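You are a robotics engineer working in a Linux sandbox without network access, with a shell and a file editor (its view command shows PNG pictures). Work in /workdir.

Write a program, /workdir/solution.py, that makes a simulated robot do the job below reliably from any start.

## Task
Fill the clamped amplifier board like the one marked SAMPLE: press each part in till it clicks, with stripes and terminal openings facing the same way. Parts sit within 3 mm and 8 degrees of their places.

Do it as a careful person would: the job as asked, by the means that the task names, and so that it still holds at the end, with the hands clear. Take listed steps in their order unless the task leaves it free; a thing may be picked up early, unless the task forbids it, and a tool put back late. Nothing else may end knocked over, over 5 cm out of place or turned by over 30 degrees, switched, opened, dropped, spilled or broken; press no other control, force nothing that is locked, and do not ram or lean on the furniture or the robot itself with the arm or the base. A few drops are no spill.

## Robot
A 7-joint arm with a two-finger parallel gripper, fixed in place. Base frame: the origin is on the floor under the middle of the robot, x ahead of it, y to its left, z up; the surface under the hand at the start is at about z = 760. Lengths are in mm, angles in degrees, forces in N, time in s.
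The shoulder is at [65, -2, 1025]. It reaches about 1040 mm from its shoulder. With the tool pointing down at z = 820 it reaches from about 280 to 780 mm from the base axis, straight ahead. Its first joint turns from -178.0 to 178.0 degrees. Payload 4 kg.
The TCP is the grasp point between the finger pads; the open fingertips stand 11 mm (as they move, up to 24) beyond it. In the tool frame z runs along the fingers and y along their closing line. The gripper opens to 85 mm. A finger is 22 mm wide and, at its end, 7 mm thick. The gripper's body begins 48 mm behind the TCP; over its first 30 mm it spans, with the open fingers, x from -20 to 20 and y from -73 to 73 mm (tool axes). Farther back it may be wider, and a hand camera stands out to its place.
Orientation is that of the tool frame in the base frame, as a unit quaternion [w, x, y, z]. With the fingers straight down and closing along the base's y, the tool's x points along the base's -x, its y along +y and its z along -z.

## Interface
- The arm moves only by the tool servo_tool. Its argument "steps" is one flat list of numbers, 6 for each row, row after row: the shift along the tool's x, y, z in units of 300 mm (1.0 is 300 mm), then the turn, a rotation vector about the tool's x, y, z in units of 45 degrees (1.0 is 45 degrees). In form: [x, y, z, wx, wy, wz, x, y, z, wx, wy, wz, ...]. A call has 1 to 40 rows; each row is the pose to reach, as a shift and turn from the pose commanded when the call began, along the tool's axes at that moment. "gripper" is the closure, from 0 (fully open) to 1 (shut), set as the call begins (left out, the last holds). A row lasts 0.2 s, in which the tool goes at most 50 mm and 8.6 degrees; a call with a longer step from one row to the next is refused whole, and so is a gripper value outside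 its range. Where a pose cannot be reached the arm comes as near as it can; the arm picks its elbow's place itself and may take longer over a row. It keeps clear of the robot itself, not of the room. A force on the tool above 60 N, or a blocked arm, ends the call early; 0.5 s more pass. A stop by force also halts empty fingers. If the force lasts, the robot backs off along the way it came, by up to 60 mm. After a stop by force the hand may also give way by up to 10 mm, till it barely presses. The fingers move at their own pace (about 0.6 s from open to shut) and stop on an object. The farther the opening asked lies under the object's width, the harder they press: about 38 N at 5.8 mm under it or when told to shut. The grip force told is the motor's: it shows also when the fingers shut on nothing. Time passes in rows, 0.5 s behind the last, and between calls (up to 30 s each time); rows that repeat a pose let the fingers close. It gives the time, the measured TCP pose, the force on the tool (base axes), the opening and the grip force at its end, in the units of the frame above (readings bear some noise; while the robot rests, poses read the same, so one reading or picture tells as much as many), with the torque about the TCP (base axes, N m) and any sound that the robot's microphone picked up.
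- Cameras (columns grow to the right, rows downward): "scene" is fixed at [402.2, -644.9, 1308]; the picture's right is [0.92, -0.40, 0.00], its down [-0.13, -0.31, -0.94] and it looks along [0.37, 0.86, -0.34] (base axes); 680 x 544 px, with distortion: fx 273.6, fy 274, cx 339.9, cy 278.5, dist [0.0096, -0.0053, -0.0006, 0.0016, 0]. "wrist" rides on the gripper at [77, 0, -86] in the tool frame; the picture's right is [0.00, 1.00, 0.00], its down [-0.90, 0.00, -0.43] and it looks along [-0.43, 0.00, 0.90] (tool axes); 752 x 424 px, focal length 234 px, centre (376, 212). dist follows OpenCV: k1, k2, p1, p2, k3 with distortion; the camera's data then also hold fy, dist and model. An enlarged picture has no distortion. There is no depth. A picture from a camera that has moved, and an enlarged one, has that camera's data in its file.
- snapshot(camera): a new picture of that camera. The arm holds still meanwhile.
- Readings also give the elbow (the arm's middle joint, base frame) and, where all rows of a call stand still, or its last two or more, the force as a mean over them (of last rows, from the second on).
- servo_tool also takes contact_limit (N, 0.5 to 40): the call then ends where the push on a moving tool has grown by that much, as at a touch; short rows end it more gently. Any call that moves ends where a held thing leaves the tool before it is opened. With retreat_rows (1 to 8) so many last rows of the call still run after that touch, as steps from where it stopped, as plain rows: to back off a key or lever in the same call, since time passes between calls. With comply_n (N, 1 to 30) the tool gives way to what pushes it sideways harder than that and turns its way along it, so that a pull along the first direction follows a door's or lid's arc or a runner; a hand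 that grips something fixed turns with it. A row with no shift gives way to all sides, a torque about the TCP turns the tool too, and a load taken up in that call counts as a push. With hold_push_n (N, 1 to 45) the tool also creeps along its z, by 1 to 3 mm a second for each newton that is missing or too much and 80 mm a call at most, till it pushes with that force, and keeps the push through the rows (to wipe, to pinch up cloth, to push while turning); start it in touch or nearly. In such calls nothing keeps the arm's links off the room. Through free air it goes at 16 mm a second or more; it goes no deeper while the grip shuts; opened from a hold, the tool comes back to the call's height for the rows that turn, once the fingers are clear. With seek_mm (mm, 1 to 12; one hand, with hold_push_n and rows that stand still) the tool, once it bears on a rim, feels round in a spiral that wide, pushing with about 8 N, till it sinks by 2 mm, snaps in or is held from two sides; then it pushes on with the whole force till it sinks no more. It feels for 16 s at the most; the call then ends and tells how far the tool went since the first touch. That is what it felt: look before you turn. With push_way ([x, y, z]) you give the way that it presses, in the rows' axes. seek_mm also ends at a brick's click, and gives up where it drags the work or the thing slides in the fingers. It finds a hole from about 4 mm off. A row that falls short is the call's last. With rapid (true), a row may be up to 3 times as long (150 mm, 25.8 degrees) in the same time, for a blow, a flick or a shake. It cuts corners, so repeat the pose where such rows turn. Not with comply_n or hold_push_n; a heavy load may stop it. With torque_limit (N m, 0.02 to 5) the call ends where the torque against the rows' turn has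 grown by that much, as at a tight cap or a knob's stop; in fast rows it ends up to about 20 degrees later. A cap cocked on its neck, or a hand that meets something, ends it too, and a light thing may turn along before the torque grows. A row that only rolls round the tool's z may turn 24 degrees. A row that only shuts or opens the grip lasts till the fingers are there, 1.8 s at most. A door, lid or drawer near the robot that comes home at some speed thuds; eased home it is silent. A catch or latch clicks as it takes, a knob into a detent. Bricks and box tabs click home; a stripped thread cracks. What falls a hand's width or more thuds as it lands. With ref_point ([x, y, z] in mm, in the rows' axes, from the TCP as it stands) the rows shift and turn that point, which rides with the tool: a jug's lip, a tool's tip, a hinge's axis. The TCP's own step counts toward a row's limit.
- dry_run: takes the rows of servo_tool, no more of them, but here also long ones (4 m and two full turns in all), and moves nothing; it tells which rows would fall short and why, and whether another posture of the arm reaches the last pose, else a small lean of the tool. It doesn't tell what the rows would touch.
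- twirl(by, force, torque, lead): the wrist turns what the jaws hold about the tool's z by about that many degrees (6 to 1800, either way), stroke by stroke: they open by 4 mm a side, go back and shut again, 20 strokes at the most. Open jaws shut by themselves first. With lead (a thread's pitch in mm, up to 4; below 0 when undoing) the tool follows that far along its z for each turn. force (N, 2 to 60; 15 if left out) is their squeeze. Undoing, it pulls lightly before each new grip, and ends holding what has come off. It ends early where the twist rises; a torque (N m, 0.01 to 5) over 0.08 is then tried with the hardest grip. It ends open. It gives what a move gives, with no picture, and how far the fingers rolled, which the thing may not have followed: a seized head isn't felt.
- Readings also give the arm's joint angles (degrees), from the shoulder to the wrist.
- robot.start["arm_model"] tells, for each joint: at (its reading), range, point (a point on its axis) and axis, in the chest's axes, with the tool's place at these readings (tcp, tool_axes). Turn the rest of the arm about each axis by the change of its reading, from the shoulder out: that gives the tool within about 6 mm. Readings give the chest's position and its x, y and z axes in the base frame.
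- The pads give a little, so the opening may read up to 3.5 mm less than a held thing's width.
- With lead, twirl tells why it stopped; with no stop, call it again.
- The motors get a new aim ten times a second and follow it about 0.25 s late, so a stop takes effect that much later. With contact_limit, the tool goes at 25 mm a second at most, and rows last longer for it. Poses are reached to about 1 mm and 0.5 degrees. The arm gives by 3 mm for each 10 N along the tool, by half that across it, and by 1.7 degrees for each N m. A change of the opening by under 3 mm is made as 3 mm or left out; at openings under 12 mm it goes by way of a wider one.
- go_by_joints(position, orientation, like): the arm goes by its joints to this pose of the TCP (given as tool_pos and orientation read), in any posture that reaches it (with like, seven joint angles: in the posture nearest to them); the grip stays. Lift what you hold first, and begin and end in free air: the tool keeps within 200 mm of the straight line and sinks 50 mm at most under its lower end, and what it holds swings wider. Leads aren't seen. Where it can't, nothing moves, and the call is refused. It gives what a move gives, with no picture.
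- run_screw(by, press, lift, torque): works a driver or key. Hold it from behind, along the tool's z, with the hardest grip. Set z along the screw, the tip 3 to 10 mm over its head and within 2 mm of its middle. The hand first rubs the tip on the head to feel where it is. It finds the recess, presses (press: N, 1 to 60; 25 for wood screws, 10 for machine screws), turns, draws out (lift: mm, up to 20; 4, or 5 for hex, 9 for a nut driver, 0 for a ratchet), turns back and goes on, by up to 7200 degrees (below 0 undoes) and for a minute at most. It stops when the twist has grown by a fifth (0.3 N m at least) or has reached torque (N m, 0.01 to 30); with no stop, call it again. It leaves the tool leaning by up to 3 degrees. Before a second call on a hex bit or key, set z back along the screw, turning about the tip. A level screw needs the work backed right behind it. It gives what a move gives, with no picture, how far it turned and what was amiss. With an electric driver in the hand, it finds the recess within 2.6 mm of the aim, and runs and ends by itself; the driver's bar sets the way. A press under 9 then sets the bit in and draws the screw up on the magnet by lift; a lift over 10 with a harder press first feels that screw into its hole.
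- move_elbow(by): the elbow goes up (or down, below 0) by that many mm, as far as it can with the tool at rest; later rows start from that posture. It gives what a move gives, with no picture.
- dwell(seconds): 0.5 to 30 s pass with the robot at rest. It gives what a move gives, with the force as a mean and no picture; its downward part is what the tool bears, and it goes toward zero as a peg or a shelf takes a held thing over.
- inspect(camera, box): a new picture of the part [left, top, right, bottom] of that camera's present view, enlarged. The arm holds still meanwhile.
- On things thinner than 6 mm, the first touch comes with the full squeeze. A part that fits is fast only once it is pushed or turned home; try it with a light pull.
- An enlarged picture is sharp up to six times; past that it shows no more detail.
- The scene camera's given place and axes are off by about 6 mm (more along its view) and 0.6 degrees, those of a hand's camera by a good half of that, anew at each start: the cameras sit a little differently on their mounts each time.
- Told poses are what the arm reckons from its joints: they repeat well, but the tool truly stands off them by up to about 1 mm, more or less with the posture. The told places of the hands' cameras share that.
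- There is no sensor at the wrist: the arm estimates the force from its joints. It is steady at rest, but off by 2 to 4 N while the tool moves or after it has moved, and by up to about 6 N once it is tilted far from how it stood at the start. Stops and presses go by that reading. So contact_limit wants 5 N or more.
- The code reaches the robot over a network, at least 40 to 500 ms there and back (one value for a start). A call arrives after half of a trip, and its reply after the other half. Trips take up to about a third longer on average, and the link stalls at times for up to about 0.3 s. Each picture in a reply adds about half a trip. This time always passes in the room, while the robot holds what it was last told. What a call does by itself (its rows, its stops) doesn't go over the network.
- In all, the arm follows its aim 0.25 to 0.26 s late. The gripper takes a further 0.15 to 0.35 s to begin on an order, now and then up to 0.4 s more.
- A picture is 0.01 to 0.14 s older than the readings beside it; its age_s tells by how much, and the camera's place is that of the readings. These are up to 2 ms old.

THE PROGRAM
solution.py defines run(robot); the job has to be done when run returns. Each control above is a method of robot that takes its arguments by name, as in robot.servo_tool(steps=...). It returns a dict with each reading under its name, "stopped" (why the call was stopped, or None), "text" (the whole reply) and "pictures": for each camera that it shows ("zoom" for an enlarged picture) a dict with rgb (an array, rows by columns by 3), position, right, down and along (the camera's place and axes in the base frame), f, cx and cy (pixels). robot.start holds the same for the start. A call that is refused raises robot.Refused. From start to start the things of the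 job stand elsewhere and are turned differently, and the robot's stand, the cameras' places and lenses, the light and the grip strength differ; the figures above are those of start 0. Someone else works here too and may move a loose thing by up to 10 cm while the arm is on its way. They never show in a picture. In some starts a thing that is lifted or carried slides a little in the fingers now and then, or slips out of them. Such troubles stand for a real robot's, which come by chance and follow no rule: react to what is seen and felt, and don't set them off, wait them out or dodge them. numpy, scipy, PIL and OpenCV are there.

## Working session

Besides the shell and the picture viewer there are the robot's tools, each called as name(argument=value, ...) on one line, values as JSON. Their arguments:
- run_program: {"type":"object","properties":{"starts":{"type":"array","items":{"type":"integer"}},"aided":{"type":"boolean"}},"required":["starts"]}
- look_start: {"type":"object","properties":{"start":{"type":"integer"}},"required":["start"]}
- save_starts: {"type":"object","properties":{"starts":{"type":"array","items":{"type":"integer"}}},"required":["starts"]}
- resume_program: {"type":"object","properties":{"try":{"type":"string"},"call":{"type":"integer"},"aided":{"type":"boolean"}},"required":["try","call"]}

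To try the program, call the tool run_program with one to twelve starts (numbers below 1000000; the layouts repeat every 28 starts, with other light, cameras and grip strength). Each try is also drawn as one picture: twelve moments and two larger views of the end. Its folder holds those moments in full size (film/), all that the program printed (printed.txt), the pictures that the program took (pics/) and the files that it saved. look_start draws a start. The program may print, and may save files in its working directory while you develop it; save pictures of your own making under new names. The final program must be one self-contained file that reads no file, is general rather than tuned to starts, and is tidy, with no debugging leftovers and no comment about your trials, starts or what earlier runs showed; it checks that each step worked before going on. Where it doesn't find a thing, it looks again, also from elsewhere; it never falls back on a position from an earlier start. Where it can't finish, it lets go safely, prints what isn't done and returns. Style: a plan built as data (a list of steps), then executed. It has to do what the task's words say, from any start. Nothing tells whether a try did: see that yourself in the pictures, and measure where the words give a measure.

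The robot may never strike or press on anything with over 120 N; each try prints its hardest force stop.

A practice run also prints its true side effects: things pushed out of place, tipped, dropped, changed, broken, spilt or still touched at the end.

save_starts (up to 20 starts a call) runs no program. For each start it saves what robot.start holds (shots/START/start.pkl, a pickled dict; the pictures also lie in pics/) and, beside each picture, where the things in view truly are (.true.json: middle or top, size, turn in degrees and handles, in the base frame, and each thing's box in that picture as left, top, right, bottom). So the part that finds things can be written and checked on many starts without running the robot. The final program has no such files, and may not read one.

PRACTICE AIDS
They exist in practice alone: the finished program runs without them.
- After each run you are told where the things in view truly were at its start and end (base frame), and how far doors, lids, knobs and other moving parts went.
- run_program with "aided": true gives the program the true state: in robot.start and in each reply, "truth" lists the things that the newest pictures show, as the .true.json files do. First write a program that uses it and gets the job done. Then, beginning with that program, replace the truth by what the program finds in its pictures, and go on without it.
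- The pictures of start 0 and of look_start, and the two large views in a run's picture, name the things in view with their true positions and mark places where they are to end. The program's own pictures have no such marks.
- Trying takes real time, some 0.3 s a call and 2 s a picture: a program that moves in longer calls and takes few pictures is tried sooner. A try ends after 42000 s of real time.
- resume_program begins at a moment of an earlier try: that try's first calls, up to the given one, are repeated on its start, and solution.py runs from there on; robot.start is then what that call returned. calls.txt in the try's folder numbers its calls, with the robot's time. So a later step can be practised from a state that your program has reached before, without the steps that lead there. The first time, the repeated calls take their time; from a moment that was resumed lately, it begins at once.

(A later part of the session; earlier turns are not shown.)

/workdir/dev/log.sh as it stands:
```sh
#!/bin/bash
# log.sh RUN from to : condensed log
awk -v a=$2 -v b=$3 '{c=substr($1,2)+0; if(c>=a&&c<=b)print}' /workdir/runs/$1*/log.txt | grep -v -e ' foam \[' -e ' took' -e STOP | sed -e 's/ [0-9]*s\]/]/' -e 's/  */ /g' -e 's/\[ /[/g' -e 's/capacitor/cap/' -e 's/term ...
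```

```bash
cd /workdir; cat src/p6_eyes.py src/p7_plan.py
```

```text
# ---------------------------------------------------------------- looking

TRAVEL = 105.0


class Hand:
    """The arm with its camera, moving over the bench; `load` outlines what it holds, in the tool frame."""

    def __init__(self, robot):
        self.robot, self.arm = robot, Arm(robot)
        self.correction, self.balance = Pose(), 1.0
        self.bench = self.obstacles = self.load = None
        self.table = TABLE_GUESS

    def picture(self, target, half):
        """A picture from where the camera is, enlarged to `half` mm round the target."""
        local = (self.arm.pose @ MOUNT @ self.correction).inv() @ target
        size = np.array([WIDTH, HEIGHT])
        reach = np.round(size / 2 * np.clip(half * FOCAL / max(local[2], 1) / (HEIGHT / 2), 1 / 6, 1))
        middle = np.round(np.clip(local[:2] / max(local[2], 1) * FOCAL + size / 2, reach, size - reach))
        box = np.r_[middle - reach, middle + reach].astype(int).tolist()
        view = View(self.robot.inspect(camera="wrist", box=box)["pictures"]["zoom"], self.correction, self.balance)
        self.arm.adjust(view.tool)
        furniture = self.bench.blocks + self.bench.pots if self.bench else []
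        return view.furnish(furniture + hand_boxes(view.tool, self.arm.opening), target)

    def least_height(self, tool):
        """How low the tool may pass there. A load is carried low, so that it cannot fall far."""
        if self.load is None:
            points, gap, floor = np.vstack(undersides(tool.R, 85)) + tool.p, 15, self.table + 60
        else:
            points = np.vstack([np.vstack(undersides(tool.R, self.arm.opening)) + tool.p, tool @ self.load])
            gap, floor = 7, self.table + 22
        tops = floor if self.obstacles is None else np.maximum(self.obstacles.at(points), floor)
        return tool.p[2] + (tops + gap - points[:, 2]).max()

    def route(self, goal):
        """Rows that go up, over all that is on the way, and down to the goal."""
        step = 38.0 if self.load is None else 22.0
        rows = [self.arm.aim] + self.arm.way(goal, step)
        least = ndimage.maximum_filter1d([self.least_height(row) for row in rows], 3)
        heights, order = np.maximum(least, [row.p[2] for row in rows]), np.arange(len(rows))
        heights = (heights - 0.8 * step * np.abs(order - order[:, None])).max(1)
        rows = [row.at_height(height) for row, height in zip(rows, heights)]
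        return blend(self.arm.aim, rows[0], step=step) + rows + blend(rows[-1], goal, step=step)

    def travel(self, goal, **options):
        self.arm.move(goal, self.route, **options)

    def viewpoint(self, target, eye):
        """A tool pose that shows the target from about there, with little turning."""
        outward = unit(eye * [1, 1, 0])
        present = swing_twist(self.arm.aim.R)[1]
        for retreat in range(0, 200, 20):
            spot = eye + retreat * (0.5 * Z - outward)
            options = []
            for turn, lean, nod in product(range(-180, 180, 30), (0, 15, 30), (0, 15, -15)):
                R = about(np.cross(outward, Z), lean) @ tool_axes(present + turn, nod)
                tool = Pose(spot - R @ MOUNT.p, R)
                x, y, z = (tool @ MOUNT).inv() @ target
                if z > 0 and abs(x) < 1.05 * z and -0.68 * z < y < 0.02 * z:
                    options.append((abs(turn) + 2 * lean + 2 * abs(nod), tool))
            for _, tool in sorted(options, key=lambda option: option[0])[:25]:
                if tool.p[2] > max(self.table + 80, self.least_height(tool) - 3) and self.arm.kinematics.margin(tool) > 8:
                    return tool
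        raise Trouble("a place is out of the camera's reach")

    def look(self, target, eye, half):
        self.travel(self.viewpoint(target, eye), gripper=float(self.load is not None))
        return self.picture(target, half)

    def get_clear(self):
        """Rises from wherever the hand is, as far as the arm will go, and unwinds the arm if it is twisted."""
        arm = self.arm
        arm.rise(np.clip(self.table + TRAVEL - arm.aim.p[2], 15, 120))
        if abs(arm.joints[2]) > 55 or abs(arm.joints[6]) > 165 or arm.joints[5] > 112 or arm.joints[3] < 12:
            home = unit(arm.aim.p * [1, 1, 0]) * 500 + (self.table + 280) * Z
            arm.run(blend(arm.aim, Pose(home, tool_axes(swing_twist(arm.aim.R)[1]))))
            arm.unwind(home)

    def aim_camera(self, eye, turn, lean, roll=0.0):
        """Takes the camera to a point, turned by `turn` from the side away from the robot."""
        R = tool_axes(heading(eye) + 180 + turn, lean) @ about(X, roll)
        goal = Pose(eye - R @ MOUNT.p, R)
        if self.arm.kinematics.margin(goal) < 4:
            return False
        self.arm.move(goal, gripper=0.0)
        return True

    def overview(self):
        """Rough poses of the foam, the board beside it and the sample, from high above."""
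        for turn, reach in product((0, -30, 30, -70, 70, -110, 110), (540, 440)):
            azimuth = heading(self.robot.start["tool_pos"]) + turn
            if not self.aim_camera(about(Z, azimuth) @ [reach, 0, self.table + 440], 0, 35):
                continue
            picture = self.robot.snapshot(camera="wrist")["pictures"]["wrist"]
            self.balance = white_balance(View(picture))
            view = View(picture, balance=self.balance)
            foams = slabs(view, pink, self.table + FOAM_LEVEL, FOAM_SIZE)
            boards = slabs(view, crimson, self.table + BOARD_LEVEL, BOARD_SIZE)
            if foams and len(boards) > 1:
                board, model = sorted(boards, key=lambda pose: np.linalg.norm(pose.p - foams[0].p))[:2]
                return [facing_along(pose, foams[0].p - board.p) for pose in (foams[0], board, model)]
        raise Trouble("the foam and the two boards are not to be seen")

    def learn_bench(self):
        """Measures the camera's mount and the furniture; returns the sample's rough pose."""
        foam, board, model = self.overview()
        views = []
        for turn, lean, roll in ((90, 0, 0), (70, 25, -20), (0, 0, 0), (0, 40, 0), (-20, 20, 25), (-90, 0, 0),
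                                 (-90, 45, 0), (-110, -15, 0), (-160, 0, 0)):
            R = tool_axes(heading(board.p) + 180 + turn, lean) @ about(X, roll)
            if self.aim_camera(board.p - 215 * R @ about(Y, -8) @ Z, turn, lean, roll):
                views.append(self.picture(board.p, 105))
        self.correction, board = calibrate(views, board)
        self.table = board.p[2] - BOARD_LEVEL
        self.bench = Bench(board, foam, -300)
        views = [self.look(foam @ [0, y, 0], foam @ [x, y, 240], 125) for x, y in ((-40, -90), (40, -20))]
        self.bench = Bench(board, self.fit_foam(views, (12, 6, 3, 1.5, 1)), table_edge(board, views))
        self.obstacles = Relief(board, self.table + 60)
        return model.at_height(board.p[2])

    def fit_foam(self, views, reaches):
        return refine(outline(*FOAM_SIZE), self.bench.foam, views, (20, 20, 0.01, 0.01, 0.01, 5), reaches=reaches)[0]

    def look_over(self, board):
        """Pictures of a board with parts on it, from above and from both sides."""
        eyes = ((-45, [-45, 10, 220]), (45, [45, 10, 220]), (45, [70, -125, 180]), (-45, [-30, -125, 180]))
        return [self.look(board @ [x, 0, 10], board @ eye, 75) for x, eye in eyes]

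    def survey(self, wide):
        """Pictures of all the table round the foam; a wide survey takes in more, and from other places."""
        foam, views = self.bench.foam, []
        xs, ys = ((-340, -225, -110, 0, 115, 230), (-150, -50, 50, 150)) if wide else ((-270, -160, -50, 65, 180), (-120, 0, 120))
        for row, y in enumerate(ys):
            for x in xs[::1 - 2 * (row % 2)]:
                views.append(self.look(foam @ [0.9 * x, 0.8 * y + 10, -10], foam @ [x, y, 225], 130))
        return views


# ---------------------------------------------------------------- planning moves

CLEARANCES = [(4.0, 6), (3.0, 3), (2.0, 2), (1.5, 1), (1.5, 0)]  # play of each jaw, berth round other things
SKIM, HEADROOM = 0.8, 5.0  # least gap under the fingers, and under the rest of the hand
TURNING = (45, 50, 55, 60, 64)


class Move:
    """One way to shift a part: 'insert', 'stand' or 'lay' it, so that its direction `up` points up.

    The fingers lean by one of `leans` when they take it and may reach `overhang` mm below its new underside.
    `targets` asks a planner for the poses in which it may end; grips of less merit than `least` are not used.
    A part that has to be levered out has a `seam`, along which the jaws best close.
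    """

    def __init__(self, name, up, leans, overhang, targets, least=-np.inf, seam=None):
        self.name, self.up, self.leans, self.overhang = name, up, leans, overhang
        self.targets, self.least, self.seam = targets, least, seam


class Grip:
    """A way to take a part: the tool's pose, the opening before, the width held, and how good that is."""

    def __init__(self, tool, opening, width, merit):
        self.tool, self.opening, self.width, self.merit = tool, opening, width, merit
        side = tool.R[:, 1]
        self.up = unit(Z - side * side[2])


def release_gap(kind, target, tool, width):
    """How far above its target a part has to be let go for the fingers to stay off the ground."""
    lowest = tool.p[2] + undersides(tool.R, width)[0][:, 2].min()
    return max((target @ kind.body)[:, 2].min() + SKIM - lowest, 0)


def closing_ways(part, move):
    """Nearly level directions for the jaws, each with a penalty."""
    R, level = part.pose.R, circle(1, 24)[:12]
    if not part.kind.round:
        own = list(R.T)
    elif abs(R[2, 2]) < 0.9:
        own = [R[:, 2], unit(np.cross(R[:, 2], Z))]
    else:
        own = list(level @ R.T)
    if move.seam is not None:
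        return [(way, 0.6 * (1 - abs(way @ move.seam))) for way in own if abs(way[2]) < 0.35]
    ways = [(way, 0.25 * abs(way @ R[:, 2]) + 0.4 * abs(way @ R[:, 0]) * (move.name == "insert" and part.kind.pin > 0))
            for way in own if abs(way[2]) < 0.35 and abs(way @ R @ move.up) < 0.1]
    if move.name == "lay" and (R @ move.up)[2] > 0.7:
        askew = [(way, np.degrees(np.arccos(min(np.abs(np.dot(own, way)).max(), 1)))) for way in level]
        ways += [(way, 0.3 + 0.005 * off) for way, off in askew if off > 6]
    return ways


def grips(part, move, relief, play, handicap):
    """The best grip for each direction of the jaws and each lean."""
    points, up = part.pose @ part.kind.points, part.pose.R @ move.up
    underside, found = (part.pose @ part.kind.body @ up).min(), []
    slides, lifts = np.arange(-22, 22.1, 2 if move.name == "lay" else 0.5), np.array([0, 1, 2, 3, 4, 6, 9, 13, 18])
    for way, penalty in closing_ways(part, move):
        along = points @ way
        width = np.ptp(along)
        opening = max(width + 2 * play, 12.5)
        middle = part.centre + way * (along.min() + width / 2 - part.centre @ way)
        faces = [face[::len(face) // 90 + 1]
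                 for face in (points[along < along.min() + 0.2], points[along > along.max() - 0.2])]
        for side, lean in product((way, -way), move.leans):
            down = unit(side * side[2] - Z)
            R = np.column_stack([np.cross(side, down), side, down]) @ about(Y, lean)
            if R[:, 2] @ up > -0.42:
                continue
            tip = tip_reach(width)
            spots = middle - tip * R[:, 2] + slides[:, None] * unit(np.cross(side, Z))
            fingers, palm = (np.vstack(pair) for pair in zip(undersides(R, opening), undersides(R, width)))
            rise = np.max([(relief.at(spots[:, None] + hand) + gap - spots[:, 2:] - hand[:, 2]).max(1)
                           for hand, gap in ((fingers, SKIM), (palm, HEADROOM))], 0)
            spots = (spots[:, None] + np.add.outer(rise, lifts)[..., None] * -down).reshape(-1, 3)
            bites = [np.minimum(tip - (face @ R[:, 2] - spots @ R[:, 2:]), FINGER - np.abs(face @ R[:, 0] - spots @ R[:, :1]))
                     for face in faces]
            share = np.min([ramp(bite, 0, 3).mean(1) * (bite.max(1) > 1.8) for bite in bites], 0)
            overhang = underside - spots @ up - min((rows[:, :3] @ (up @ R)).min() for rows in hand_surfaces(round(width)))
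            intrusion = tip + spots @ R[:, 2] - (points @ R[:, 2]).min()
            merit = np.sqrt(share) - 0.04 * np.maximum(overhang + SKIM, 0) - 0.003 * np.abs(slides).repeat(len(lifts))
            merit[(share < 0.08) | (overhang > move.overhang) | (intrusion > PAD + 1)] = -np.inf
            best = merit.argmax()
            if merit[best] > -np.inf:
                slant = abs(lean) + angle(R[:, 2], -up)
                found.append(Grip(Pose(spots[best], R), opening, width, merit[best] - penalty - handicap - 0.003 * slant))
    return found


class Planner:
    """Chooses how a part is taken and where it is put next."""

    def __init__(self, kinematics, bench, relief, slots=(), shunned=()):
        self.kinematics, self.bench, self.slots, self.shunned = kinematics, bench, slots, shunned
        self.reliefs = {berth: relief.grown(berth) for _, berth in CLEARANCES}

    def reachable(self, tool):
        return self.kinematics.margin(tool, tool.at_height(max(self.bench.table + TRAVEL, tool.p[2] + 30))) > 4

    @cached_property
    def free_spots(self):
        """Points on the foam with room round them, clear of the slots and near its middle."""
        spots = self.bench.foam @ (np.stack(np.meshgrid(np.arange(-72, 73, 12), np.arange(-48, 49, 4)), -1).reshape(-1, 2)
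                                   @ np.eye(2, 3))
        room = sum(self.reliefs[6].at(spots[:, None] + circle(radius, 24)).max(1) < spots[:, 2] + 1
                   for radius in range(0, 50, 10))
        gap = np.min([np.linalg.norm(spots - middle, axis=1) for middle, _ in self.slots] + [np.full(len(spots), 22)], 0)
        return spots[np.argsort(0.04 * np.linalg.norm(spots - self.bench.foam.p, axis=1) - 10 * room - gap)]

    def standing(self, kind):
        """Poses in which the part can stand on the foam, with its pins in a slot."""
        foam = self.bench.foam
        if not kind.pin:
            return [Pose(spot, about(Z, yaw)) for spot in self.free_spots[:60:20] for yaw in range(0, 360, 30)]
        spare = [(length - kind.spacing - kind.pin_width, middle) for middle, length in self.slots]
        spare.sort(key=lambda slot: 0.03 * np.linalg.norm(slot[1] - foam.p) - min(slot[0], 4))
        return [Pose(middle, foam.R @ about(Z, turn)) for play, middle in spare if play > 0 for turn in (0, 180)]

    def lying(self, part, up):
        """Poses in which the part lies on the foam with that direction up and its pins away from the robot."""
        kind, R = part.kind, rot(shortest_turn(up, Z))
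        for spot, turn in product(self.free_spots[:60:20], (25, -25, 50, -50, 0, 80, -80, 110, -110, 150, -150)):
            turned = about(Z, heading(spot) + turn - heading(-R[:, 2])) @ R
            yield Pose(self.bench.drop(kind, turned[None], spot[None])[0], turned)

    def moves(self, part, seat=None):
        """What can be done with the part as it is, best first."""
        kind, bench = part.kind, self.bench
        up = bench.settled(kind, part.pose).R[2]
        stand = partial(Planner.standing, kind=kind)
        if part.upright:
            seam, overhang = (bench.foam.R[:, 1], -0.5) if bench.may_hold(part) else (None, -3)
            if kind is CHOKE and part.origin != "stand":
                return [Move("stand", Z, (0,), overhang, stand, seam=seam)]
            turns = (0,) if kind.keyed else range(0, 360, 180 if kind.pin else 30)
            seats = [bench.board @ seat @ Pose(R=about(Z, turn)) for turn in turns]
            return [Move("insert", Z, (0,) if kind.pin else (0, 15, -15), overhang, lambda _: seats, 0.3, seam),
                    Move("stand", Z, (0, 15, -15, 30, 45), overhang if kind.pin else -0.5, stand, seam=seam)]
        fetch = Move("lay", up, (0, 15, -15, 30, -30, 45, 60), -0.3, partial(Planner.lying, part=part, up=up))
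        if up[2] < -0.9:
            return [Move("lay", side, (-45, -35, -28, 45, 55), 0.5, partial(Planner.lying, part=part, up=side), -0.1)
                    for side in (circle(1, 8) if kind.round else (Y, -Y))] + [fetch]
        turn = Move("stand", Z, TURNING, 1.7 if kind.pin else 0.3, stand, -0.3 if part.origin else 0.2)
        return [turn, fetch] if (part.pose.R @ up)[2] > 0.99 else [fetch]

    def has_room(self, tool, opening, berth):
        fingers, palm = (points + tool.p for points in undersides(tool.R, opening))
        relief = self.reliefs[berth]
        return (fingers[:, 2] - relief.at(fingers)).min() > 0 and (palm[:, 2] - relief.at(palm)).min() > HEADROOM - 1

    def fits(self, kind, move, width, hold, target):
        """Whether the hand and the part have room at the target, and the arm gets there."""
        tool, body, on_board = target @ hold.inv(), target @ kind.body, move.name == "insert"
        gap = release_gap(kind, target, tool, width)
        return (gap <= max(move.overhang + 1.5, 0.6) and self.has_room(tool.shifted(gap * Z), width + 8, 2 if on_board else 3)
                and (body[:, 2] - self.reliefs[0 if on_board else 3].at(body)).min() > -1 and self.reachable(tool))

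    def levers(self, part, tool, width, least):
        """Ways of tilting the hand over a finger's outer edge, so that it holds the foam down as the pins come out."""
        level, ways = self.bench.foam.p[2], []
        for side in unit(np.outer((1, -1), tool.R[:, 1] * [1, 1, 0])):
            pivot, way = np.r_[(part.centre + side * (width / 2 + 3))[:2], level], []
            for tilt in range(2, 46, 2):
                tilted = Pose(pivot, about(np.cross(Z, side), tilt)) @ Pose(-pivot) @ tool
                tilted = tilted.at_height(level + 0.1 - undersides(tilted.R, width)[0][:, 2].min())
                if not self.has_room(tilted, width, 1) or self.kinematics.margin(tilted, tilted.shifted(10 * Z)) < 4:
                    break
                way.append(tilted.shifted(-min(0.2 * tilt, 3) * Z))
            ways.append(way)
        return sorted((way for way in ways if 2 * len(way) >= least), key=lambda way: -len(way))

    def target(self, kind, move, width, hold):
        """Where a part that is held like that can go; if it is laid down, then so that it can be stood up from there."""
        for target in move.targets(self):
            if self.fits(kind, move, width, hold, target):
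                laid = Part(kind, target, origin="lay")
                if move.name != "lay" or abs(target.R[2, 2]) > 0.5 or self.attempt(laid, self.moves(laid)[0], CLEARANCES[:1]):
                    return target
        return None

    def attempt(self, part, move, clearances):
        found = [grip for rank, (play, berth) in enumerate(clearances)
                 for grip in grips(part, move, self.reliefs[berth], play, 0.1 * rank) if grip.merit > move.least]
        found = [grip for grip in sorted(found, key=lambda grip: -grip.merit)
                 if not any(angle_between(grip.tool, tool) < 12 and np.linalg.norm(grip.tool.p - tool.p) < 12
                            for tool in self.shunned)]
        for tilt, grip in product((0,) if move.seam is None else (42, 32), found):
            if self.reachable(grip.tool) and (not tilt or self.levers(part, grip.tool, grip.width, tilt)):
                target = self.target(part.kind, move, grip.width, grip.tool.inv() @ part.pose)
                if target:
                    return move, grip, target
        return None

    def plan(self, part, seat):
        """The next move for the part, with its grip and its target."""
        for move in self.moves(part, seat):
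            found = self.attempt(part, move, CLEARANCES)
            if found:
                return found
        raise Trouble(f"there is no room to take the {part.kind.name}")

    def parking(self, part, width, hold):
        """The move and the target for getting rid of a held part."""
        stand = Move("stand", Z, (), 1.0, partial(Planner.standing, kind=part.kind))
        target = part.upright and part.kind.pin and self.target(part.kind, stand, width, hold)
        return (stand, target) if target else (Move("lay", Z, (), 0, None), part.pose)

    def pressing(self, part):
        """A pose of the shut fingers on top of a part."""
        top = part.pose @ ((part.kind.height + tip_reach(0)) * Z)
        for yaw in (0, 180, 90, -90, 45, -45, 135, -135):
            tool = Pose(top, tool_axes(heading(part.pose.R[:, 0]) + yaw))
            if self.has_room(tool.shifted(-3 * Z), 0, 2) and self.reachable(tool):
                return tool
        raise Trouble(f"there is no room to press the {part.kind.name}")
```

```bash
cd /workdir; cat src/p8_job.py; cat dev/trace.py
```

```text
# ---------------------------------------------------------------- carrying out a move

HOVER = 20.0
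PUSH = 45.0
SHAFT = 10.0


def frame_size(kind):
    """How many mm round a part a close picture takes in."""
    return 0.6 * kind.size.max() + 14


class Transfer:
    """One planned move of one part, from reaching for it to letting go."""

    def __init__(self, job, part, seat):
        self.job, self.hand, self.arm, self.part, self.kind = job, job.hand, job.arm, part, part.kind
        self.planner = job.planner(part)
        self.move, self.grip, self.target = self.planner.plan(part, seat)
        self.hold, self.clicked = None, False
        self.steps = [self.reach, self.take, *[self.loosen] * job.bench.may_hold(part), self.bring,
                      getattr(self, self.move.name), self.release]

    @property
    def tool(self):
        """The tool's pose that puts the part on its target."""
        return self.target @ self.hold.inv()

    def shun(self, reason):
        self.job.shunned.append(self.grip.tool)
        return Trouble(f"the {self.kind.name} {reason}")

    def reach(self):
        """Goes over the part and makes sure that it still lies there."""
        part, kind = self.part, self.kind
        self.arm.raise_elbow()
        self.hand.travel(self.grip.tool.shifted(30 * self.grip.up), gripper=closure(self.grip.opening))
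        view = self.hand.picture(part.centre, frame_size(kind))
        spin = 0.01 if kind.round and abs(part.pose.R[2, 2]) > 0.9 else 3
        pose = refine(kind.fine, part.pose, [view], (1.5, 1.5, 0.05, 0.01, 0.01, spin), pivot=kind.middle)[0]
        shift = pose @ kind.middle - part.centre
        if judge(kind, [pose], [view])[1][0] < 0.2 or np.linalg.norm(shift) > 2.5:
            raise self.shun("is no longer where it was")
        self.grip.tool = self.grip.tool.shifted(shift)
        self.part = self.job.replace(part, Part(kind, part.pose.shifted(shift), origin=part.origin))

    def take(self):
        if self.arm.lower(self.grip.tool, limit=7, up=self.grip.up) > 2 and self.arm.touched:
            raise self.shun("has something in the fingers' way")
        self.arm.run([self.arm.aim], gripper=1.0)
        if not min(self.kind.size) - 3.5 < self.arm.opening < self.grip.width + 2.5:
            raise self.shun("is not between the fingers")
        hold = self.arm.pose.inv() @ self.part.pose
        R = self.kind.squared(hold.R, Y)
        self.hold = Pose(hold @ self.kind.middle * [1, 0, 1] - R @ self.kind.middle, R)
        self.grip.width = self.arm.opening
        self.hand.load, self.hand.obstacles = self.hold @ self.kind.cloud, self.planner.reliefs[6]

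    def loosen(self):
        """Draws the pins out of the foam, which is light and would come along with a part that is wedged in it."""
        start, foot = self.arm.aim, np.r_[self.part.centre[:2], self.hand.bench.foam.p[2]]
        levers = self.planner.levers(self.part, start, self.grip.width, 24)
        for way in levers if self.part.upright else [[], *levers]:
            self.arm.run(way)
            before, top = self.hand.picture(foot, 40), self.arm.aim
            self.arm.rise(8)
            if not foam_came_along(before, self.hand.picture(foot + 7 * Z, 40), foot):
                break
            self.arm.run([top.shifted(height * Z) for height in (6, 4, 2)] + way[::-2] + [start])
        else:
            self.hold = self.hand.load = None
            raise self.shun("is stuck in the foam")
        self.arm.move(start.shifted(18 * Z))
        if self.move.name != "insert":
            self.job.see_foam()
            self.planner = self.job.planner(self.part)
            self.choose_target()

    def choose_target(self):
        self.target = self.planner.target(self.kind, self.move, self.grip.width, self.hold)
        if not self.target:
            raise Trouble(f"the {self.kind.name} sits badly in the fingers")

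    def check_hold(self):
        """Sees how the part sits in the fingers; returns whether that is much as it was thought to."""
        if abs(self.arm.opening - self.grip.width) > 3.5:
            raise Trouble(f"the {self.kind.name} has slipped in the fingers")
        if self.move.name == "lay":
            return True
        view = self.hand.picture(self.arm.pose @ self.hold @ self.kind.middle, frame_size(self.kind))
        before, self.hold = self.hold, fit_in_hand(self.kind, self.hold, view)
        return angle_between(before, self.hold) < 6 and np.linalg.norm(before.p - self.hold.p) < 4

    def bring(self):
        """Carries the part over its target, choosing that anew if the part sits otherwise than planned."""
        self.arm.rise(10)
        for _ in range(3):
            self.hand.travel(self.tool.shifted(HOVER * Z))
            if self.check_hold():
                return
            if not self.planner.fits(self.kind, self.move, self.grip.width, self.hold, self.target):
                self.choose_target()
        raise Trouble(f"the {self.kind.name} does not sit still in the fingers")

    def lay(self):
        self.arm.lower(self.tool, past=4, limit=5)

    def trials(self):
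        """Poses round the target, likeliest first, in which the pins may find the slot."""
        doubt = 1e3 if self.kind is CHOKE and self.part.upright else 12 if self.kind.round else 1
        turns = range(-84, 85, 12) if doubt > 99 else range(-36, 37, 12)
        options = sorted(product((0, 1.5, -1.5), (0, 0.9, -0.9, 1.8, -1.8, 2.7, -2.7), turns),
                         key=lambda option: np.linalg.norm(np.divide(option, (0.8, 1.0, doubt))))
        return [self.target @ Pose([along, across, 0], about(Z, turn))
                for along, across, turn in options[:45 if doubt > 99 else 24 if self.kind.round else 14]]

    def stand(self):
        """Lets the pins into the slot, trying beside it if they land on its rim."""
        if not self.kind.pin:
            return self.lay()
        gap = release_gap(self.kind, self.target, self.tool, self.grip.width)
        for target in self.trials():
            goal = target @ self.hold.inv()
            if self.planner.has_room(goal.shifted((gap + 1) * Z), self.grip.width, 1) and self.planner.reachable(goal):
                self.arm.move(goal.shifted(8.5 * Z))
                if self.arm.lower(goal, past=1 - gap, limit=5) < 3.2:
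                    return
                self.arm.rise(4)
        raise Trouble(f"the pins of the {self.kind.name} do not find the slot")

    def insert(self):
        """Feels for the holes and presses the part in."""
        clicks, entry = self.arm.clicks, self.kind.pin or SHAFT
        for turn in (0, 8, -8, 16, -16) if self.kind.round else (0, 0):
            goal = self.target @ Pose(R=about(Z, turn)) @ self.hold.inv()
            self.arm.move(goal.shifted((entry + 3) * Z))
            self.arm.lower(goal, past=3)
            if self.arm.clicks == clicks:
                self.arm.seek(PUSH)
            self.clicked = self.arm.clicks > clicks
            if self.clicked:
                return
            self.check_hold()
            if ((self.arm.pose @ self.hold).p - self.target.p)[2] < 0.55 * entry:
                return
            self.arm.rise(12)
        raise Trouble(f"the {self.kind.name} does not find its holes")

    def release(self):
        self.arm.open_to(max(self.arm.opening + 8, 12.5))
        self.hold = self.hand.load = None
        self.arm.rise(np.clip(self.hand.table + TRAVEL - self.arm.aim.p[2], 25, 120))

    def give_up(self):
        """Lets go. A part that is still held is first put back, or stood in a slot if it was taken upright."""
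        if self.hold and self.arm.opening > 1.5:
            self.move, self.target = self.planner.parking(self.part, self.grip.width, self.hold)
            self.arm.rise(10)
            self.hand.travel(self.tool.shifted(HOVER * Z))
            try:
                getattr(self, self.move.name)()
            except Trouble:
                self.lay()
            self.part = self.job.replace(self.part, Part(self.kind, self.target))
        self.release()


# ---------------------------------------------------------------- the job


class Job:
    """What is known of the bench and the parts, and the steps that fill the board."""

    def __init__(self, robot):
        self.hand = Hand(robot)
        self.arm = self.hand.arm
        self.seats, self.fitted, self.parts, self.slots, self.shunned, self.setbacks = {}, {}, [], [], [], []
        self.model = self.clutter = self.transfer = None
        self.silent = set()

    @property
    def bench(self):
        return self.hand.bench

    @property
    def known(self):
        return [*self.parts, *self.fitted.values()]

    def relief(self, without=None):
        relief = Relief(self.bench.board, np.maximum(self.bench.relief.heights, self.clutter.heights))
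        relief.add_block(Box(self.model, [-120, -95, 0], [120, 75, 36]))
        for block in self.bench.pots:
            relief.add_block(block)
        for part in self.known:
            if part is not without:
                relief.add_part(part)
        return relief

    def planner(self, part):
        return Planner(self.arm.kinematics, self.bench, self.relief(part), self.slots, self.shunned)

    def replace(self, old, new):
        self.parts = [part for part in [*self.parts, new] if part and part is not old]
        self.hand.obstacles = self.relief().grown(7)
        return new

    def measure_bench(self):
        self.model = self.hand.learn_bench()

    def read_sample(self):
        views = self.hand.look_over(self.model)
        self.model = locate_sample(views, self.model)
        readings = read_board(views, self.model)
        if np.median([match for match, _, _ in readings]) < 0.35:
            raise Trouble("the sample cannot be made out")
        self.seats = {place: (kind, seat) for place, (_, kind, seat) in zip(PLACES, readings)}

    def missing(self):
        """The kinds of the parts that are neither fitted nor known to lie anywhere."""
        kinds = [kind for place, (kind, _) in self.seats.items() if place not in self.fitted]
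        for part in self.parts:
            kinds.remove(part.kind)
        return kinds

    def find_parts(self):
        """Surveys the table for the parts that are still wanted, more widely if some do not show."""
        self.parts, views = [], []
        for wide in (False, True):
            views += self.hand.survey(wide)
            corners = ((-160, self.bench.edge), (620, 250)) if wide else ((-50, self.bench.edge), (540, 190))
            leads = self.bench.find(self.missing(), views, *corners, self.known)
            self.clutter = clutter_relief(self.bench, views, [*self.parts, *(lead for lead in leads if lead.score > SURE)])
            self.replace(None, None)
            for lead in leads:
                if lead.kind in self.missing() and not any(map(lead.overlaps, self.known)):
                    part = lead if lead.score > SURE else self.study(lead)
                    if part and not any(map(part.overlaps, self.known)):
                        self.parts.append(part)
            if not self.missing():
                break
        self.clutter = clutter_relief(self.bench, views, self.parts)
        self.replace(None, None)

    def study(self, part):
        """The part as close pictures show it, or None if it is not there."""
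        kind, bench = part.kind, self.bench
        erect = abs(part.pose.R[2, 2]) > 0.7
        front = heading(part.pose.R @ ((X if kind.round else -Y) if erect else -Z))
        eye = [115 if kind.round and kind.pin and not erect else 80, 0, 165]
        views, best = [], None
        for turn in (40, -40, 180):
            views.append(self.hand.look(part.centre, part.centre + about(Z, front + turn) @ eye, frame_size(kind)))
            if len(views) > 1:
                options = [bench.polish(kind, [part.pose], views)]
                if not part.origin or options[0].score < SURE:
                    options.append(bench.climb(kind, *bench.guesses(kind, part.centre, views)[1:], views))
                best = max(options, key=lambda option: option.score)
                if best.score > SURE:
                    break
        if best.score < 0.42:
            return None
        align(views, best)
        best = bench.polish(kind, [best.pose], views)
        if kind is CHOKE and part.origin == "stand" and best.upright:
            return Part(kind, Pose(best.pose.p, part.pose.R), best.score, part.origin)
        return Part(kind, best.pose, best.score, part.origin if best.upright == part.upright else None)

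    def see_foam(self):
        """Where the foam now lies, with the parts on it, and its open slots."""
        before = self.bench
        view = self.hand.look(before.foam.p, before.foam @ [0, 0, 215], 110)
        self.hand.bench = Bench(before.board, self.hand.fit_foam([view], (12, 5, 2.5, 1.5, 1)), before.edge)
        self.slots = find_slots(view, self.bench.foam)
        for part in self.parts:
            if before.on_foam(part.centre):
                part.put(self.bench.foam @ before.foam.inv() @ part.pose)

    def awkwardness(self, part):
        """Parts on the board and the foam come first, as they are in the way; then those with room round them."""
        setbacks = sum(np.linalg.norm(part.centre - spot) < 12 for spot in self.setbacks)
        if part.origin or self.bench.on_board(part.centre):
            return setbacks - 3
        if self.bench.on_foam(part.centre):
            return setbacks - 2 + (part.kind is CHOKE or not part.upright)
        around = part.centre + np.vstack([circle(part.kind.width / 2 + gap, 24) for gap in (6, 12, 20)])
        return setbacks + (self.relief(part).at(around) > self.bench.table + 2).mean() + (part.kind in FUSES)

    def order(self):
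        """The places that are still empty, in the order in which their parts are best taken."""
        empty, places = [place for place in self.seats if place not in self.fitted], []
        for part in sorted(self.parts, key=self.awkwardness):
            places.append(next(place for place in empty if self.seats[place][0] is part.kind and place not in places))
        return places + [place for place in empty if place not in places]

    def locate(self, kind):
        """The handiest part of that kind, freshly seen; if it has gone, the table is searched again."""
        for search in (False, True):
            if search:
                self.find_parts()
            part = min((part for part in self.parts if part.kind is kind), key=self.awkwardness, default=None)
            if part and part.origin != "stand":
                self.see_foam()
            if part and self.replace(part, seen := self.study(part)):
                return seen
        raise Trouble(f"no {kind.name} is to be found")

    def fill(self, place):
        """Brings a part to its place, by way of the foam if it first has to be turned upright."""
        kind, seat = self.seats[place]
        for _ in range(7):
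            part = self.locate(kind)
            self.setbacks.append(part.centre)
            self.transfer = transfer = Transfer(self, part, seat)
            for step in transfer.steps:
                step()
            self.transfer = None
            self.setbacks.pop()
            moved = Part(kind, transfer.target, origin=transfer.move.name)
            if transfer.move.name == "insert":
                self.fitted[place] = moved
                self.replace(transfer.part, None)
                if not transfer.clicked:
                    self.silent.add(place)
                    self.press(place)
                return
            self.replace(transfer.part, moved)
        raise Trouble(f"the {kind.name} does not come upright")

    def press(self, place):
        """Pushes a part home from above with the shut fingers."""
        part, clicks = self.fitted[place], self.arm.clicks
        tool = self.planner(part).pressing(part)
        self.hand.travel(tool.shifted(HOVER * Z), gripper=1.0)
        self.arm.lower(tool, past=4)
        if self.arm.clicks == clicks and self.arm.touched:
            self.arm.push(PUSH)
        if self.arm.clicks > clicks:
            self.silent.discard(place)
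        self.arm.rise(60)

    def check_board(self):
        """Compares the board with the sample; places that differ count as empty again."""
        readings = read_board(self.hand.look_over(self.bench.board), self.bench.board)
        for place, (match, kind, seat) in zip(PLACES, readings):
            wanted_kind, wanted_seat = self.seats[place]
            if place in self.fitted and (match < 0.3 or kind is not wanted_kind or angle_between(seat, wanted_seat) > 90):
                del self.fitted[place]

    def recover(self):
        """Frees the hand after a step has gone wrong, and finds out what has become of the part in work."""
        transfer, self.transfer = self.transfer, None
        setbacks = (Trouble, self.hand.robot.Refused)
        for _ in range(2):
            with suppress(*setbacks):
                if transfer:
                    transfer.give_up()
            with suppress(*setbacks):
                self.hand.get_clear()
            if self.hand.load is None:
                break
        self.hand.load = None
        with suppress(*setbacks):
            if transfer and not self.replace(transfer.part, self.study(transfer.part)):
                self.find_parts()


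def execute(job, plan):
    """Works through a list of (name, action) steps, giving each a second try; returns whether all were done."""
    done = True
    for name, action in plan:
        for _ in range(2):
            try:
                action()
                break
            except (Trouble, job.hand.robot.Refused) as trouble:
                print(f"{name}: {trouble}")
                job.recover()
        else:
            done = False
    return done


def run(robot):
    job = Job(robot)
    preparation = [("measure the bench", job.measure_bench), ("read the sample", job.read_sample),
                   ("find the parts", job.find_parts)]
    if all(execute(job, [step]) for step in preparation):
        for _ in range(3):
            plan = [(f"fit {place.name}", partial(job.fill, place)) for place in job.order()]
            if plan:
                execute(job, plan + [("check the board", job.check_board)])
    job.recover()
    undone = [place.name for place in PLACES if place not in job.fitted or place in job.silent]
    print("not done: " + ", ".join(undone) if undone else "all parts have clicked in")


# ---- development tracing
import time as _t, pickle as _pk, traceback as _tb
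np.set_printoptions(suppress=True, linewidth=200, precision=1)
_S = dict(calls=0, pics=[], t0=_t.time(), job=None, shots=[], time=0)
_LOG = open('log.txt', 'w')
def _log(*a): print(f"[{_S['calls']} {_S['time']:.0f}s]", *a, file=_LOG, flush=True)
_T = {}
class _Stop(BaseException): pass
class _Robot:
    def __init__(s, r): s._r = r; s.start = r.start; s.Refused = r.Refused
    def __getattr__(s, n):
        f = getattr(s._r, n)
        def g(**k):
            _S['calls'] += 1
            t = _t.time(); rep = f(**k); _T[n[:4]] = _T.get(n[:4], 0) + _t.time() - t; _S['truth'] = rep.get('truth') or _S.get('truth')
            _S['last'] = rep; _S['time'] = rep.get('time_s', _S['time'])
            if rep.get('heard') and rep['heard'] != 'snap': _log('HEARD', rep['heard'])
            if rep.get('stopped') and 'contact_limit' not in k and 'seek_mm' not in k: _log('STOP', n, rep['stopped'], [v for q, v in rep.items() if q.startswith('stopped in')], rep.get('joint angles'))
            return rep
        return g
def _crop(view, kind, pose, text, size=200):
    img = np.clip(view.rgb[..., ::-1], 0, 255).astype('u1').copy()
    e = kind.fine.edges; way = unit(pose.inv() @ view.pose.p - e[:, :3]); sh, _ = edge_sight(e, lambda c: (way * c).sum(1))
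    P = pose @ e[sh, :3]; P = P[~view.hidden(P)]
    for u, v in view.project(P): cv2.circle(img, (int(u), int(v)), 1, (0, 255, 0), -1)
    c = pose @ kind.middle; u, v = view.project(c); h = frame_size(kind) * .85 * view.scale(c)
    im = cv2.warpAffine(img, np.array([[size / 2 / h, 0, size / 2 - u * size / 2 / h], [0, size / 2 / h, size / 2 - v * size / 2 / h]]), (size, size))
    cv2.putText(im, f"{_S['calls']} {text}", (2, 12), 0, .42, (0, 255, 255), 1); _S['shots'].append(im)
def _wrap(owner, name, after):
    f = getattr(owner, name) if owner else globals()[name]
    def g(*a, **k):
        r = f(*a, **k); after(r, *a, **k); return r
    g.__name__ = name
    setattr(owner, name, g) if owner else globals().__setitem__(name, g)
def _pic(v, h, target, half):
    _S['view'] = v; _S['views'] = (_S.get('views', []) + [v])[-3:]
    _S['pics'].append(dict(call=_S['calls'], target=target, opening=h.arm.opening, foam=h.bench and (h.bench.foam.p, h.bench.foam.R)))
_wrap(Hand, 'picture', _pic)
def _pose(p):
    b = _S['job'].bench; q = b.foam.inv() @ p.centre
    return f"{p.kind.name} at {q} tilt {angle(p.pose.R[:, 2], Z):.0f} score {p.score:.2f}"
def _err(kind, pose, R=np.eye(3)):
    c = pose @ ((kind.height - kind.pin) / 2 * Z); T = [t for t in _S.get('truth') or [] if 'centre' in t and np.linalg.norm(np.array(t['centre']) - c) < 15]
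    if not T: return ''
    t = min(T, key=lambda t: np.linalg.norm(np.array(t['centre']) - c))
    return f" ERR {R.T @ (c - t['centre'])} yaw {wrap(heading(pose.R[:, 0]) - t['yaw'], 360 if kind.keyed else 180):.0f} tilt {t.get('tilt', 0)}"
def _study(r, job, part):
    _log('study', _pose(r) if r else f'NOT FOUND {_pose(part)}', f'moved {np.linalg.norm(r.centre - part.centre):.1f} {angle_between(r.pose, part.pose):.0f}' + _err(r.kind, r.pose) if r else '')
    p = r or part
    for v in _S['views'][-2:]: _crop(v, p.kind, p.pose, f'study {p.score if r else -1:.2f}')
_wrap(Job, 'study', _study)
_wrap(Job, '__init__', lambda r, job, robot: _S.update(job=job))
_wrap(Job, 'find_parts', lambda r, job: _log('found', len(job.parts), 'missing', [k.name for k in job.missing()], 'low', [_pose(p) for p in job.parts if p.score < .55]))
_wrap(Job, 'see_foam', lambda r, job: _log('foam', job.bench.board.inv() @ job.bench.foam.p, round(heading((job.bench.board.inv() @ job.bench.foam).R[:, 0]), 1), 'slots', len(job.slots)))
_wrap(None, 'read_board', lambda r, *a: _log('sample', ' '.join(k.name[0] + ('-' if s.R[0, 0] < 0 else '') + '%.0f' % (10 * m) for m, k, s in r)))
def _plan(r, t, *a):
    _S['centre'] = t.part.centre; g = t.grip; _log(f'PLAN {t.move.name} {t.kind.name} lean {angle(g.tool.R[:, 2], -Z):.0f} w {g.width:.1f} open {g.opening:.1f} merit {g.merit:.2f}')
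_wrap(Transfer, '__init__', _plan)
_judge = judge
def judge(kind, poses, views):
    r = _judge(kind, poses, views); _S['judged'] = (poses, r); return r
def _reach(r, t):
    poses, (ev, m) = _S['judged']; _crop(_S['view'], t.kind, poses[0], f'hover {m[0]:.2f}')
    _log(f'  hover match {m[0]:.2f} shift', t.part.centre - _S['centre'], 'J', t.arm.joints.round())
_wrap(Transfer, 'reach', _reach)
_wrap(Transfer, 'take', lambda r, t: _log('  took', t.arm.opening, 'F', _S['last']['force']))
def _inhand(r, kind, hold, view):
    _S.setdefault('hands', []).append((_S['calls'], kind.name, (hold.p, hold.R), _S.get('truth')))
    _log(f'  in hand match shift', r @ kind.middle - hold @ kind.middle, 'turn', rotvec(r.R @ hold.R.T)[1].round(), _err(kind, view.tool @ r, view.tool.R)); _crop(view, kind, view.tool @ r, 'hand')
_wrap(None, 'fit_in_hand', _inhand)
_wrap(None, 'foam_came_along', lambda r, *a: _log('  foam came along', r, 'tilt %.0f' % angle(_S['job'].arm.aim.R[:, 2], -Z), _S['job'].arm.opening))
_wrap(Arm, 'lower', lambda r, a, *b, **k: _log(f'  lower left {r:.1f}', 'touch' if _S['last']['stopped'] else '', 'Fz', _S['last']['force'][2], _S['last'].get('heard') or ''))
_wrap(Arm, 'seek', lambda r, a, f, **k: _log('  seek', _S['last'].get('the tool went since the first touch'), _S['last'].get('heard'), (_S['last']['stopped'] or '')[15:70], 'Fz', _S['last']['force'][2]))
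_wrap(Transfer, 'insert', lambda r, t: _log('  INSERTED', t.kind.name, 'click' if t.clicked else 'NO CLICK', 'off', t.hand.bench.board.R.T @ (t.arm.pose.p - t.tool.p)))
_wrap(Arm, 'push', lambda r, a, f: _log('  push', _S['last'].get('heard'), _S['last']['force'], a.clicks))
_settle = Arm.settle
def _st(a): _S.setdefault('settle', []).append(np.r_[a.samples, a.pose.p - a.aim.p]); _settle(a)
Arm.settle = _st
def _cap():
    if len(_S['troubles']) >= CAP: raise _Stop
_pp = lambda p: (p.p, p.R)
def _dump(job):
    pt = lambda p: (p.kind.name, _pp(p.pose), p.score, p.origin); h = job.hand
    if _S.get('cl') is not job.clutter: _S['cl'] = job.clutter; _S['cln'] = f"clutter{_S['calls']}.npz"; np.savez_compressed(_S['cln'], job.clutter.heights)
    _S.setdefault('states', {})[_S['calls']] = dict(parts=[pt(p) for p in job.parts], fitted={k.name: pt(p) for k, p in job.fitted.items()}, silent=[p.name for p in job.silent],
        seats={k.name: (v[0].name, _pp(v[1])) for k, v in job.seats.items()}, slots=job.slots, model=_pp(job.model), foam=_pp(job.bench.foam), clutter=_S['cln'], bias=job.arm.bias, shunned=[_pp(p) for p in job.shunned])
_fill, _planner = Job.fill, Job.planner
def _f(job, place): _dump(job); _log('==', place.name); _fill(job, place)
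def _p(job, part): _dump(job); return _planner(job, part)
Job.fill, Job.planner = _f, _p
CAP = 6
_Trouble_init = Trouble.__init__
def _ti(s, *a): _Trouble_init(s, *a); _S['troubles'] = _S.get('troubles', []) + [f"{_S['calls']}:{a[0]}"]; _log('TROUBLE', *a, 'J', _S['job'].arm.joints.round()); _cap()
Trouble.__init__ = _ti
_run = run
def run(robot):
    try: _run(_Robot(robot))
    except _Stop: pass
    except Exception: print(_tb.format_exc()[-900:])
    job = _S['job']; L = _S['shots']
    for k in range(0, len(L), 35):
        G = L[k:k + 35]; G += [0 * G[0]] * (-len(G) % 7)
        cv2.imwrite(f'shots{k // 35}.jpg', np.vstack([np.hstack(G[i:i + 7]) for i in range(0, len(G), 7)]))
    pk = lambda p: (p.p, p.R)
    if job.bench: _pk.dump(dict(pics=_S['pics'], states=_S.get('states'), hands=_S.get('hands'), settle=_S.get('settle'), fix=pk(job.hand.correction), balance=job.hand.balance, board=pk(job.bench.board), edge=job.bench.edge), open('state.pkl', 'wb'))
    print('END fitted', len(job.fitted), 'real s', round(_t.time() - _S['t0']), {k: round(v) for k, v in _T.items()}, 'troubles', len(_S.get('troubles', [])))
```

```bash
cd /workdir; dev/log.sh 023 0 400 | cut -c1-200; ls runs/023_start3/film; cat runs/023_start3/printed.txt | head -20
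```

```text
[24] sample l5 l6 h6 c7 c6 r5 b6 g6 p6 p5 g5 f7 f7 t4 r7 r9 t3 k7 k7
[58] study choke at [18.2 103. -5.3] tilt 90 s0.91 moved 0.5 2 ERR [0.2 -1.1 -0.5] yaw 71 tilt 90
[62] study term at [72.7 -120.6 -8. ] tilt 90 s0.79 moved 0.4 0 ERR [-0. -1.3 -0.1] yaw -0 tilt 90
[66] study large cap at [-174. -77.4 3.1] tilt 90 s0.69 moved 0.4 2 ERR [1. -0.6 0. ] yaw 0 tilt 90
[71] study green cap at [-127.6 9. -7.8] tilt 90 s0.73 moved 0.3 2 ERR [-0.2 -0.7 0.1] yaw -1 tilt 90
[75] study knob at [-53.8 -14.7 5.7] tilt 0 s0.86 moved 0.3 86
[79] study term at [-66.2 -103.2 -8.2] tilt 90 s0.79 moved 0.1 3 ERR [1.2 0.1 -0.3] yaw 0 tilt 90
[85] study green cap at [84.7 98.5 -4.3] tilt 118 s0.65 moved 0.3 1 ERR [-0.4 -0.5 0.1] yaw 1 tilt 118
[85] found 19 missing [] low []
[85] == K1
[91] study relay at [-119.5 -82.7 7.1] tilt 79 s1.02 moved 2.1 86 ERR [-2.3 1.2 1.5] yaw 0 tilt 9
[91] PLAN lay relay lean 4 w 20.0 merit 0.82
[94] hover 0.68 shift [0.7 0.3 0. ]
[95] L -0.2
[99] L 3.6 touch
[107] study relay at [20. -22.2 5.7] tilt 91 s0.66 moved 20.1 179 ERR [0.7 -0.1 -1.4] yaw 0 tilt 90
[107] PLAN stand relay lean 64 w 20.0 merit 0.25
[109] hover 0.78 shift [0.1 0.7 0. ]
[110] L -0.1
[114] in hand shift [0.2 -0. 0.2] turn 0.0 ERR [-0.1 -0.8 1.9] yaw -1 tilt 1
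[116] L -0.9
[122] study relay at [74.4 59.8 7.3] tilt 1 s1.01 moved 0.8 2 ERR [-0.2 -0.1 -0.8] yaw 0 tilt 0
[122] PLAN insert relay lean 1 w 16.0 merit 0.76
[125] hover 1.03 shift [0.3 -0.3 0. ]
[126] L -0.3
[130] in hand shift [0.3 -0.1 0.3] turn 0.0 ERR [-0.2 -0.1 -0.9] yaw 0 tilt 1
[132] L 3.6 touch
[133] seek [-0.4, -0.2, -1.3] snap sank
[133] INSERTED relay click off [-0.7 -0.4 1.9]
[135] == C5
[141] study purple cap at [-88.8 19. 10.4] tilt 1 s0.88 moved 0.9 3 ERR [0.2 0. -0.7] yaw -0 tilt 0
[141] PLAN insert purple cap lean 1 w 13.0 merit 0.64
[143] hover 0.93 shift [-0.1 -0.5 -0. ]
[144] L 0.6
[149] foam came along False tilt 43 12.8
[153] in hand shift [0.1 -0. 1.6] turn -0.0 ERR [-1. 0.4 2.4] yaw -2 tilt 3
[155] L 1.0 touch
[156] seek [0.9, 0.2, -2.1] snap sank
[156] INSERTED purple cap click off [0.7 0.8 -1.4]
[158] == VOL
[164] study knob at [-56.5 -19.9 10.3] tilt 4 s0.85 moved 7.5 102
[164] PLAN insert knob lean 4 w 16.0 merit 0.84
[166] hover 1.01 shift [0.1 -0.1 0. ]
[167] L -0.2
[171] in hand shift [-0.2 0. -0.2] turn 0.0 
[173] L 1.6 touch
[174] seek [-0.9, 0.0, -3.9] None sank
[175] in hand shift [0.1 -0. 0.1] turn -0.0 
[175] INSERTED knob NO CLICK off [-0.5 -0.4 -2.9]
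[179] L 3.1 touch
[180] push snap [-10.9, -9.2, 44.7] 3
[181] == C7
[187] study film cap at [126.1 -130.5 -9. ] tilt 90 s0.87 moved 0.6 0 ERR [-0.3 -0.7 -0.1] yaw -0 tilt 90
[187] PLAN lay film cap lean 0 w 18.0 merit 0.87
[190] hover 1.00 shift [0.2 -0.3 0. ]
[191] L -0.3
[195] L 6.1 touch
[206] TROUBLE it fell short J [15. 73. -18. 1. 18. 105. 113.]
[209] == C7
[217] study film cap at [-11.3 -5.4 8.3] tilt 82 s0.53 moved 3.7 8 ERR [-0.5 -0.9 -2.2] yaw -0 tilt 94
[217] PLAN stand film cap lean 64 w 18.0 merit 0.44
[219] hover 0.55 shift [0.4 -0.3 0. ]
[220] L 3.7 touch
[220] TROUBLE the film cap has something in the fingers' way J [-45. 86. -66. 100. 9. 12. 90.]
[231] study film cap at [-10.9 -5.7 7.8] tilt 81 s0.60 moved 0.6 2 ERR [0.5 -1.3 -2.8] yaw 1 tilt 94
[231] == K2
[237] study relay at [159.9 21.7 -6.1] tilt 91 s0.87 moved 0.5 2 ERR [0.5 -0.2 -0.1] yaw -0 tilt 90
[237] PLAN lay relay lean 15 w 20.0 merit 0.74
[239] hover 0.90 shift [0.3 -0.1 -0. ]
[240] L -0.1
[244] L 9.2 touch
[254] study relay at [23. 37.8 12.9] tilt 23 s0.64 moved 5.4 67 ERR [-0.3 -3. -7. ] yaw -0 tilt 94
[254] PLAN stand relay lean 3 w 20.0 merit 0.32
[256] hover 0.75 shift [0.1 -0.4 0. ]
[257] L 1.4
[262] foam came along False tilt 47 19.9
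[269] in hand shift [0.2 0.1 0.2] turn -0.0 ERR [-2.9 -0.5 6.1] yaw -0 tilt 67
[271] L 9.8 touch
[274] L 10.0 touch
[277] L 9.9 touch
[280] L 9.5 touch
[283] L 9.7 touch
[286] L 9.8 touch
[289] L 9.6 touch
[292] L 9.6 touch
[295] L 9.7 touch
[298] L 9.5 touch
[301] L 9.7 touch
[304] L 9.6 touch
[307] L 9.9 touch
[310] L 9.3 touch
[311] TROUBLE the pins of the relay do not find the slot J [20. 54. 20. 72. -46. 45. -112.]
[315] L 9.7 touch
[318] L 9.5 touch
[321] L 9.8 touch
[324] L 9.5 touch
[327] L 9.7 touch
[330] L 9.4 touch
[333] L 9.5 touch
[336] L 9.5 touch
[339] L 9.5 touch
[342] L 9.3 touch
[345] L 9.5 touch
[348] L 9.5 touch
[351] L 9.6 touch
[354] L 9.6 touch
[355] TROUBLE the pins of the relay do not find the slot J [19. 54. 20. 72. -45. 45. -112.]
[356] L 9.5 touch
[363] study relay at [78. 58.5 9.7] tilt 90 s0.68 moved 4.7 120 ERR [-1.2 -3.7 -8.4] yaw 16 tilt 86
[363] == K2
[371] study relay at [79.9 56. 13.3] tilt 28 s0.48 moved 4.8 110 ERR [2. 1.4 -7.5] yaw 2 tilt 86
[371] PLAN lay relay lean 16 w 20.0 merit 0.55
[373] hover 0.47 shift [0. -0.1 0. ]
[374] L 2.8
[378] foam came along False tilt 16 20.4
[384] L 7.6 touch
[394] study relay at [43.2 30.1 13.8] tilt 28 s0.65 moved 11.0 28 ERR [2.2 -1.7 -4.9] yaw 1 tilt 91
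[394] PLAN lay relay lean 30 w 20.0 merit 0.79
[396] hover 0.60 shift [-0.7 0.4 0. ]
[397] L 5.3 touch
[397] TROUBLE the relay has something in the fingers' way J [7. 76. 8. 24. -34. 96. -51.]
00_0s.png
01_27s.png
02_61s.png
03_115s.png
04_151s.png
05_198s.png
06_272s.png
07_341s.png
08_420s.png
09_525s.png
10_686s.png
11_813s.png
fit C7: the arm was stopped on its way: it fell short
fit C7: the film capacitor has something in the fingers' way
fit K2: the pins of the relay do not find the slot
fit K2: the relay has something in the fingers' way
END fitted 3 real s 809 {'serv': 649, 'snap': 1, 'insp': 62, 'move': 5, 'go_b': 5} troubles 6
```

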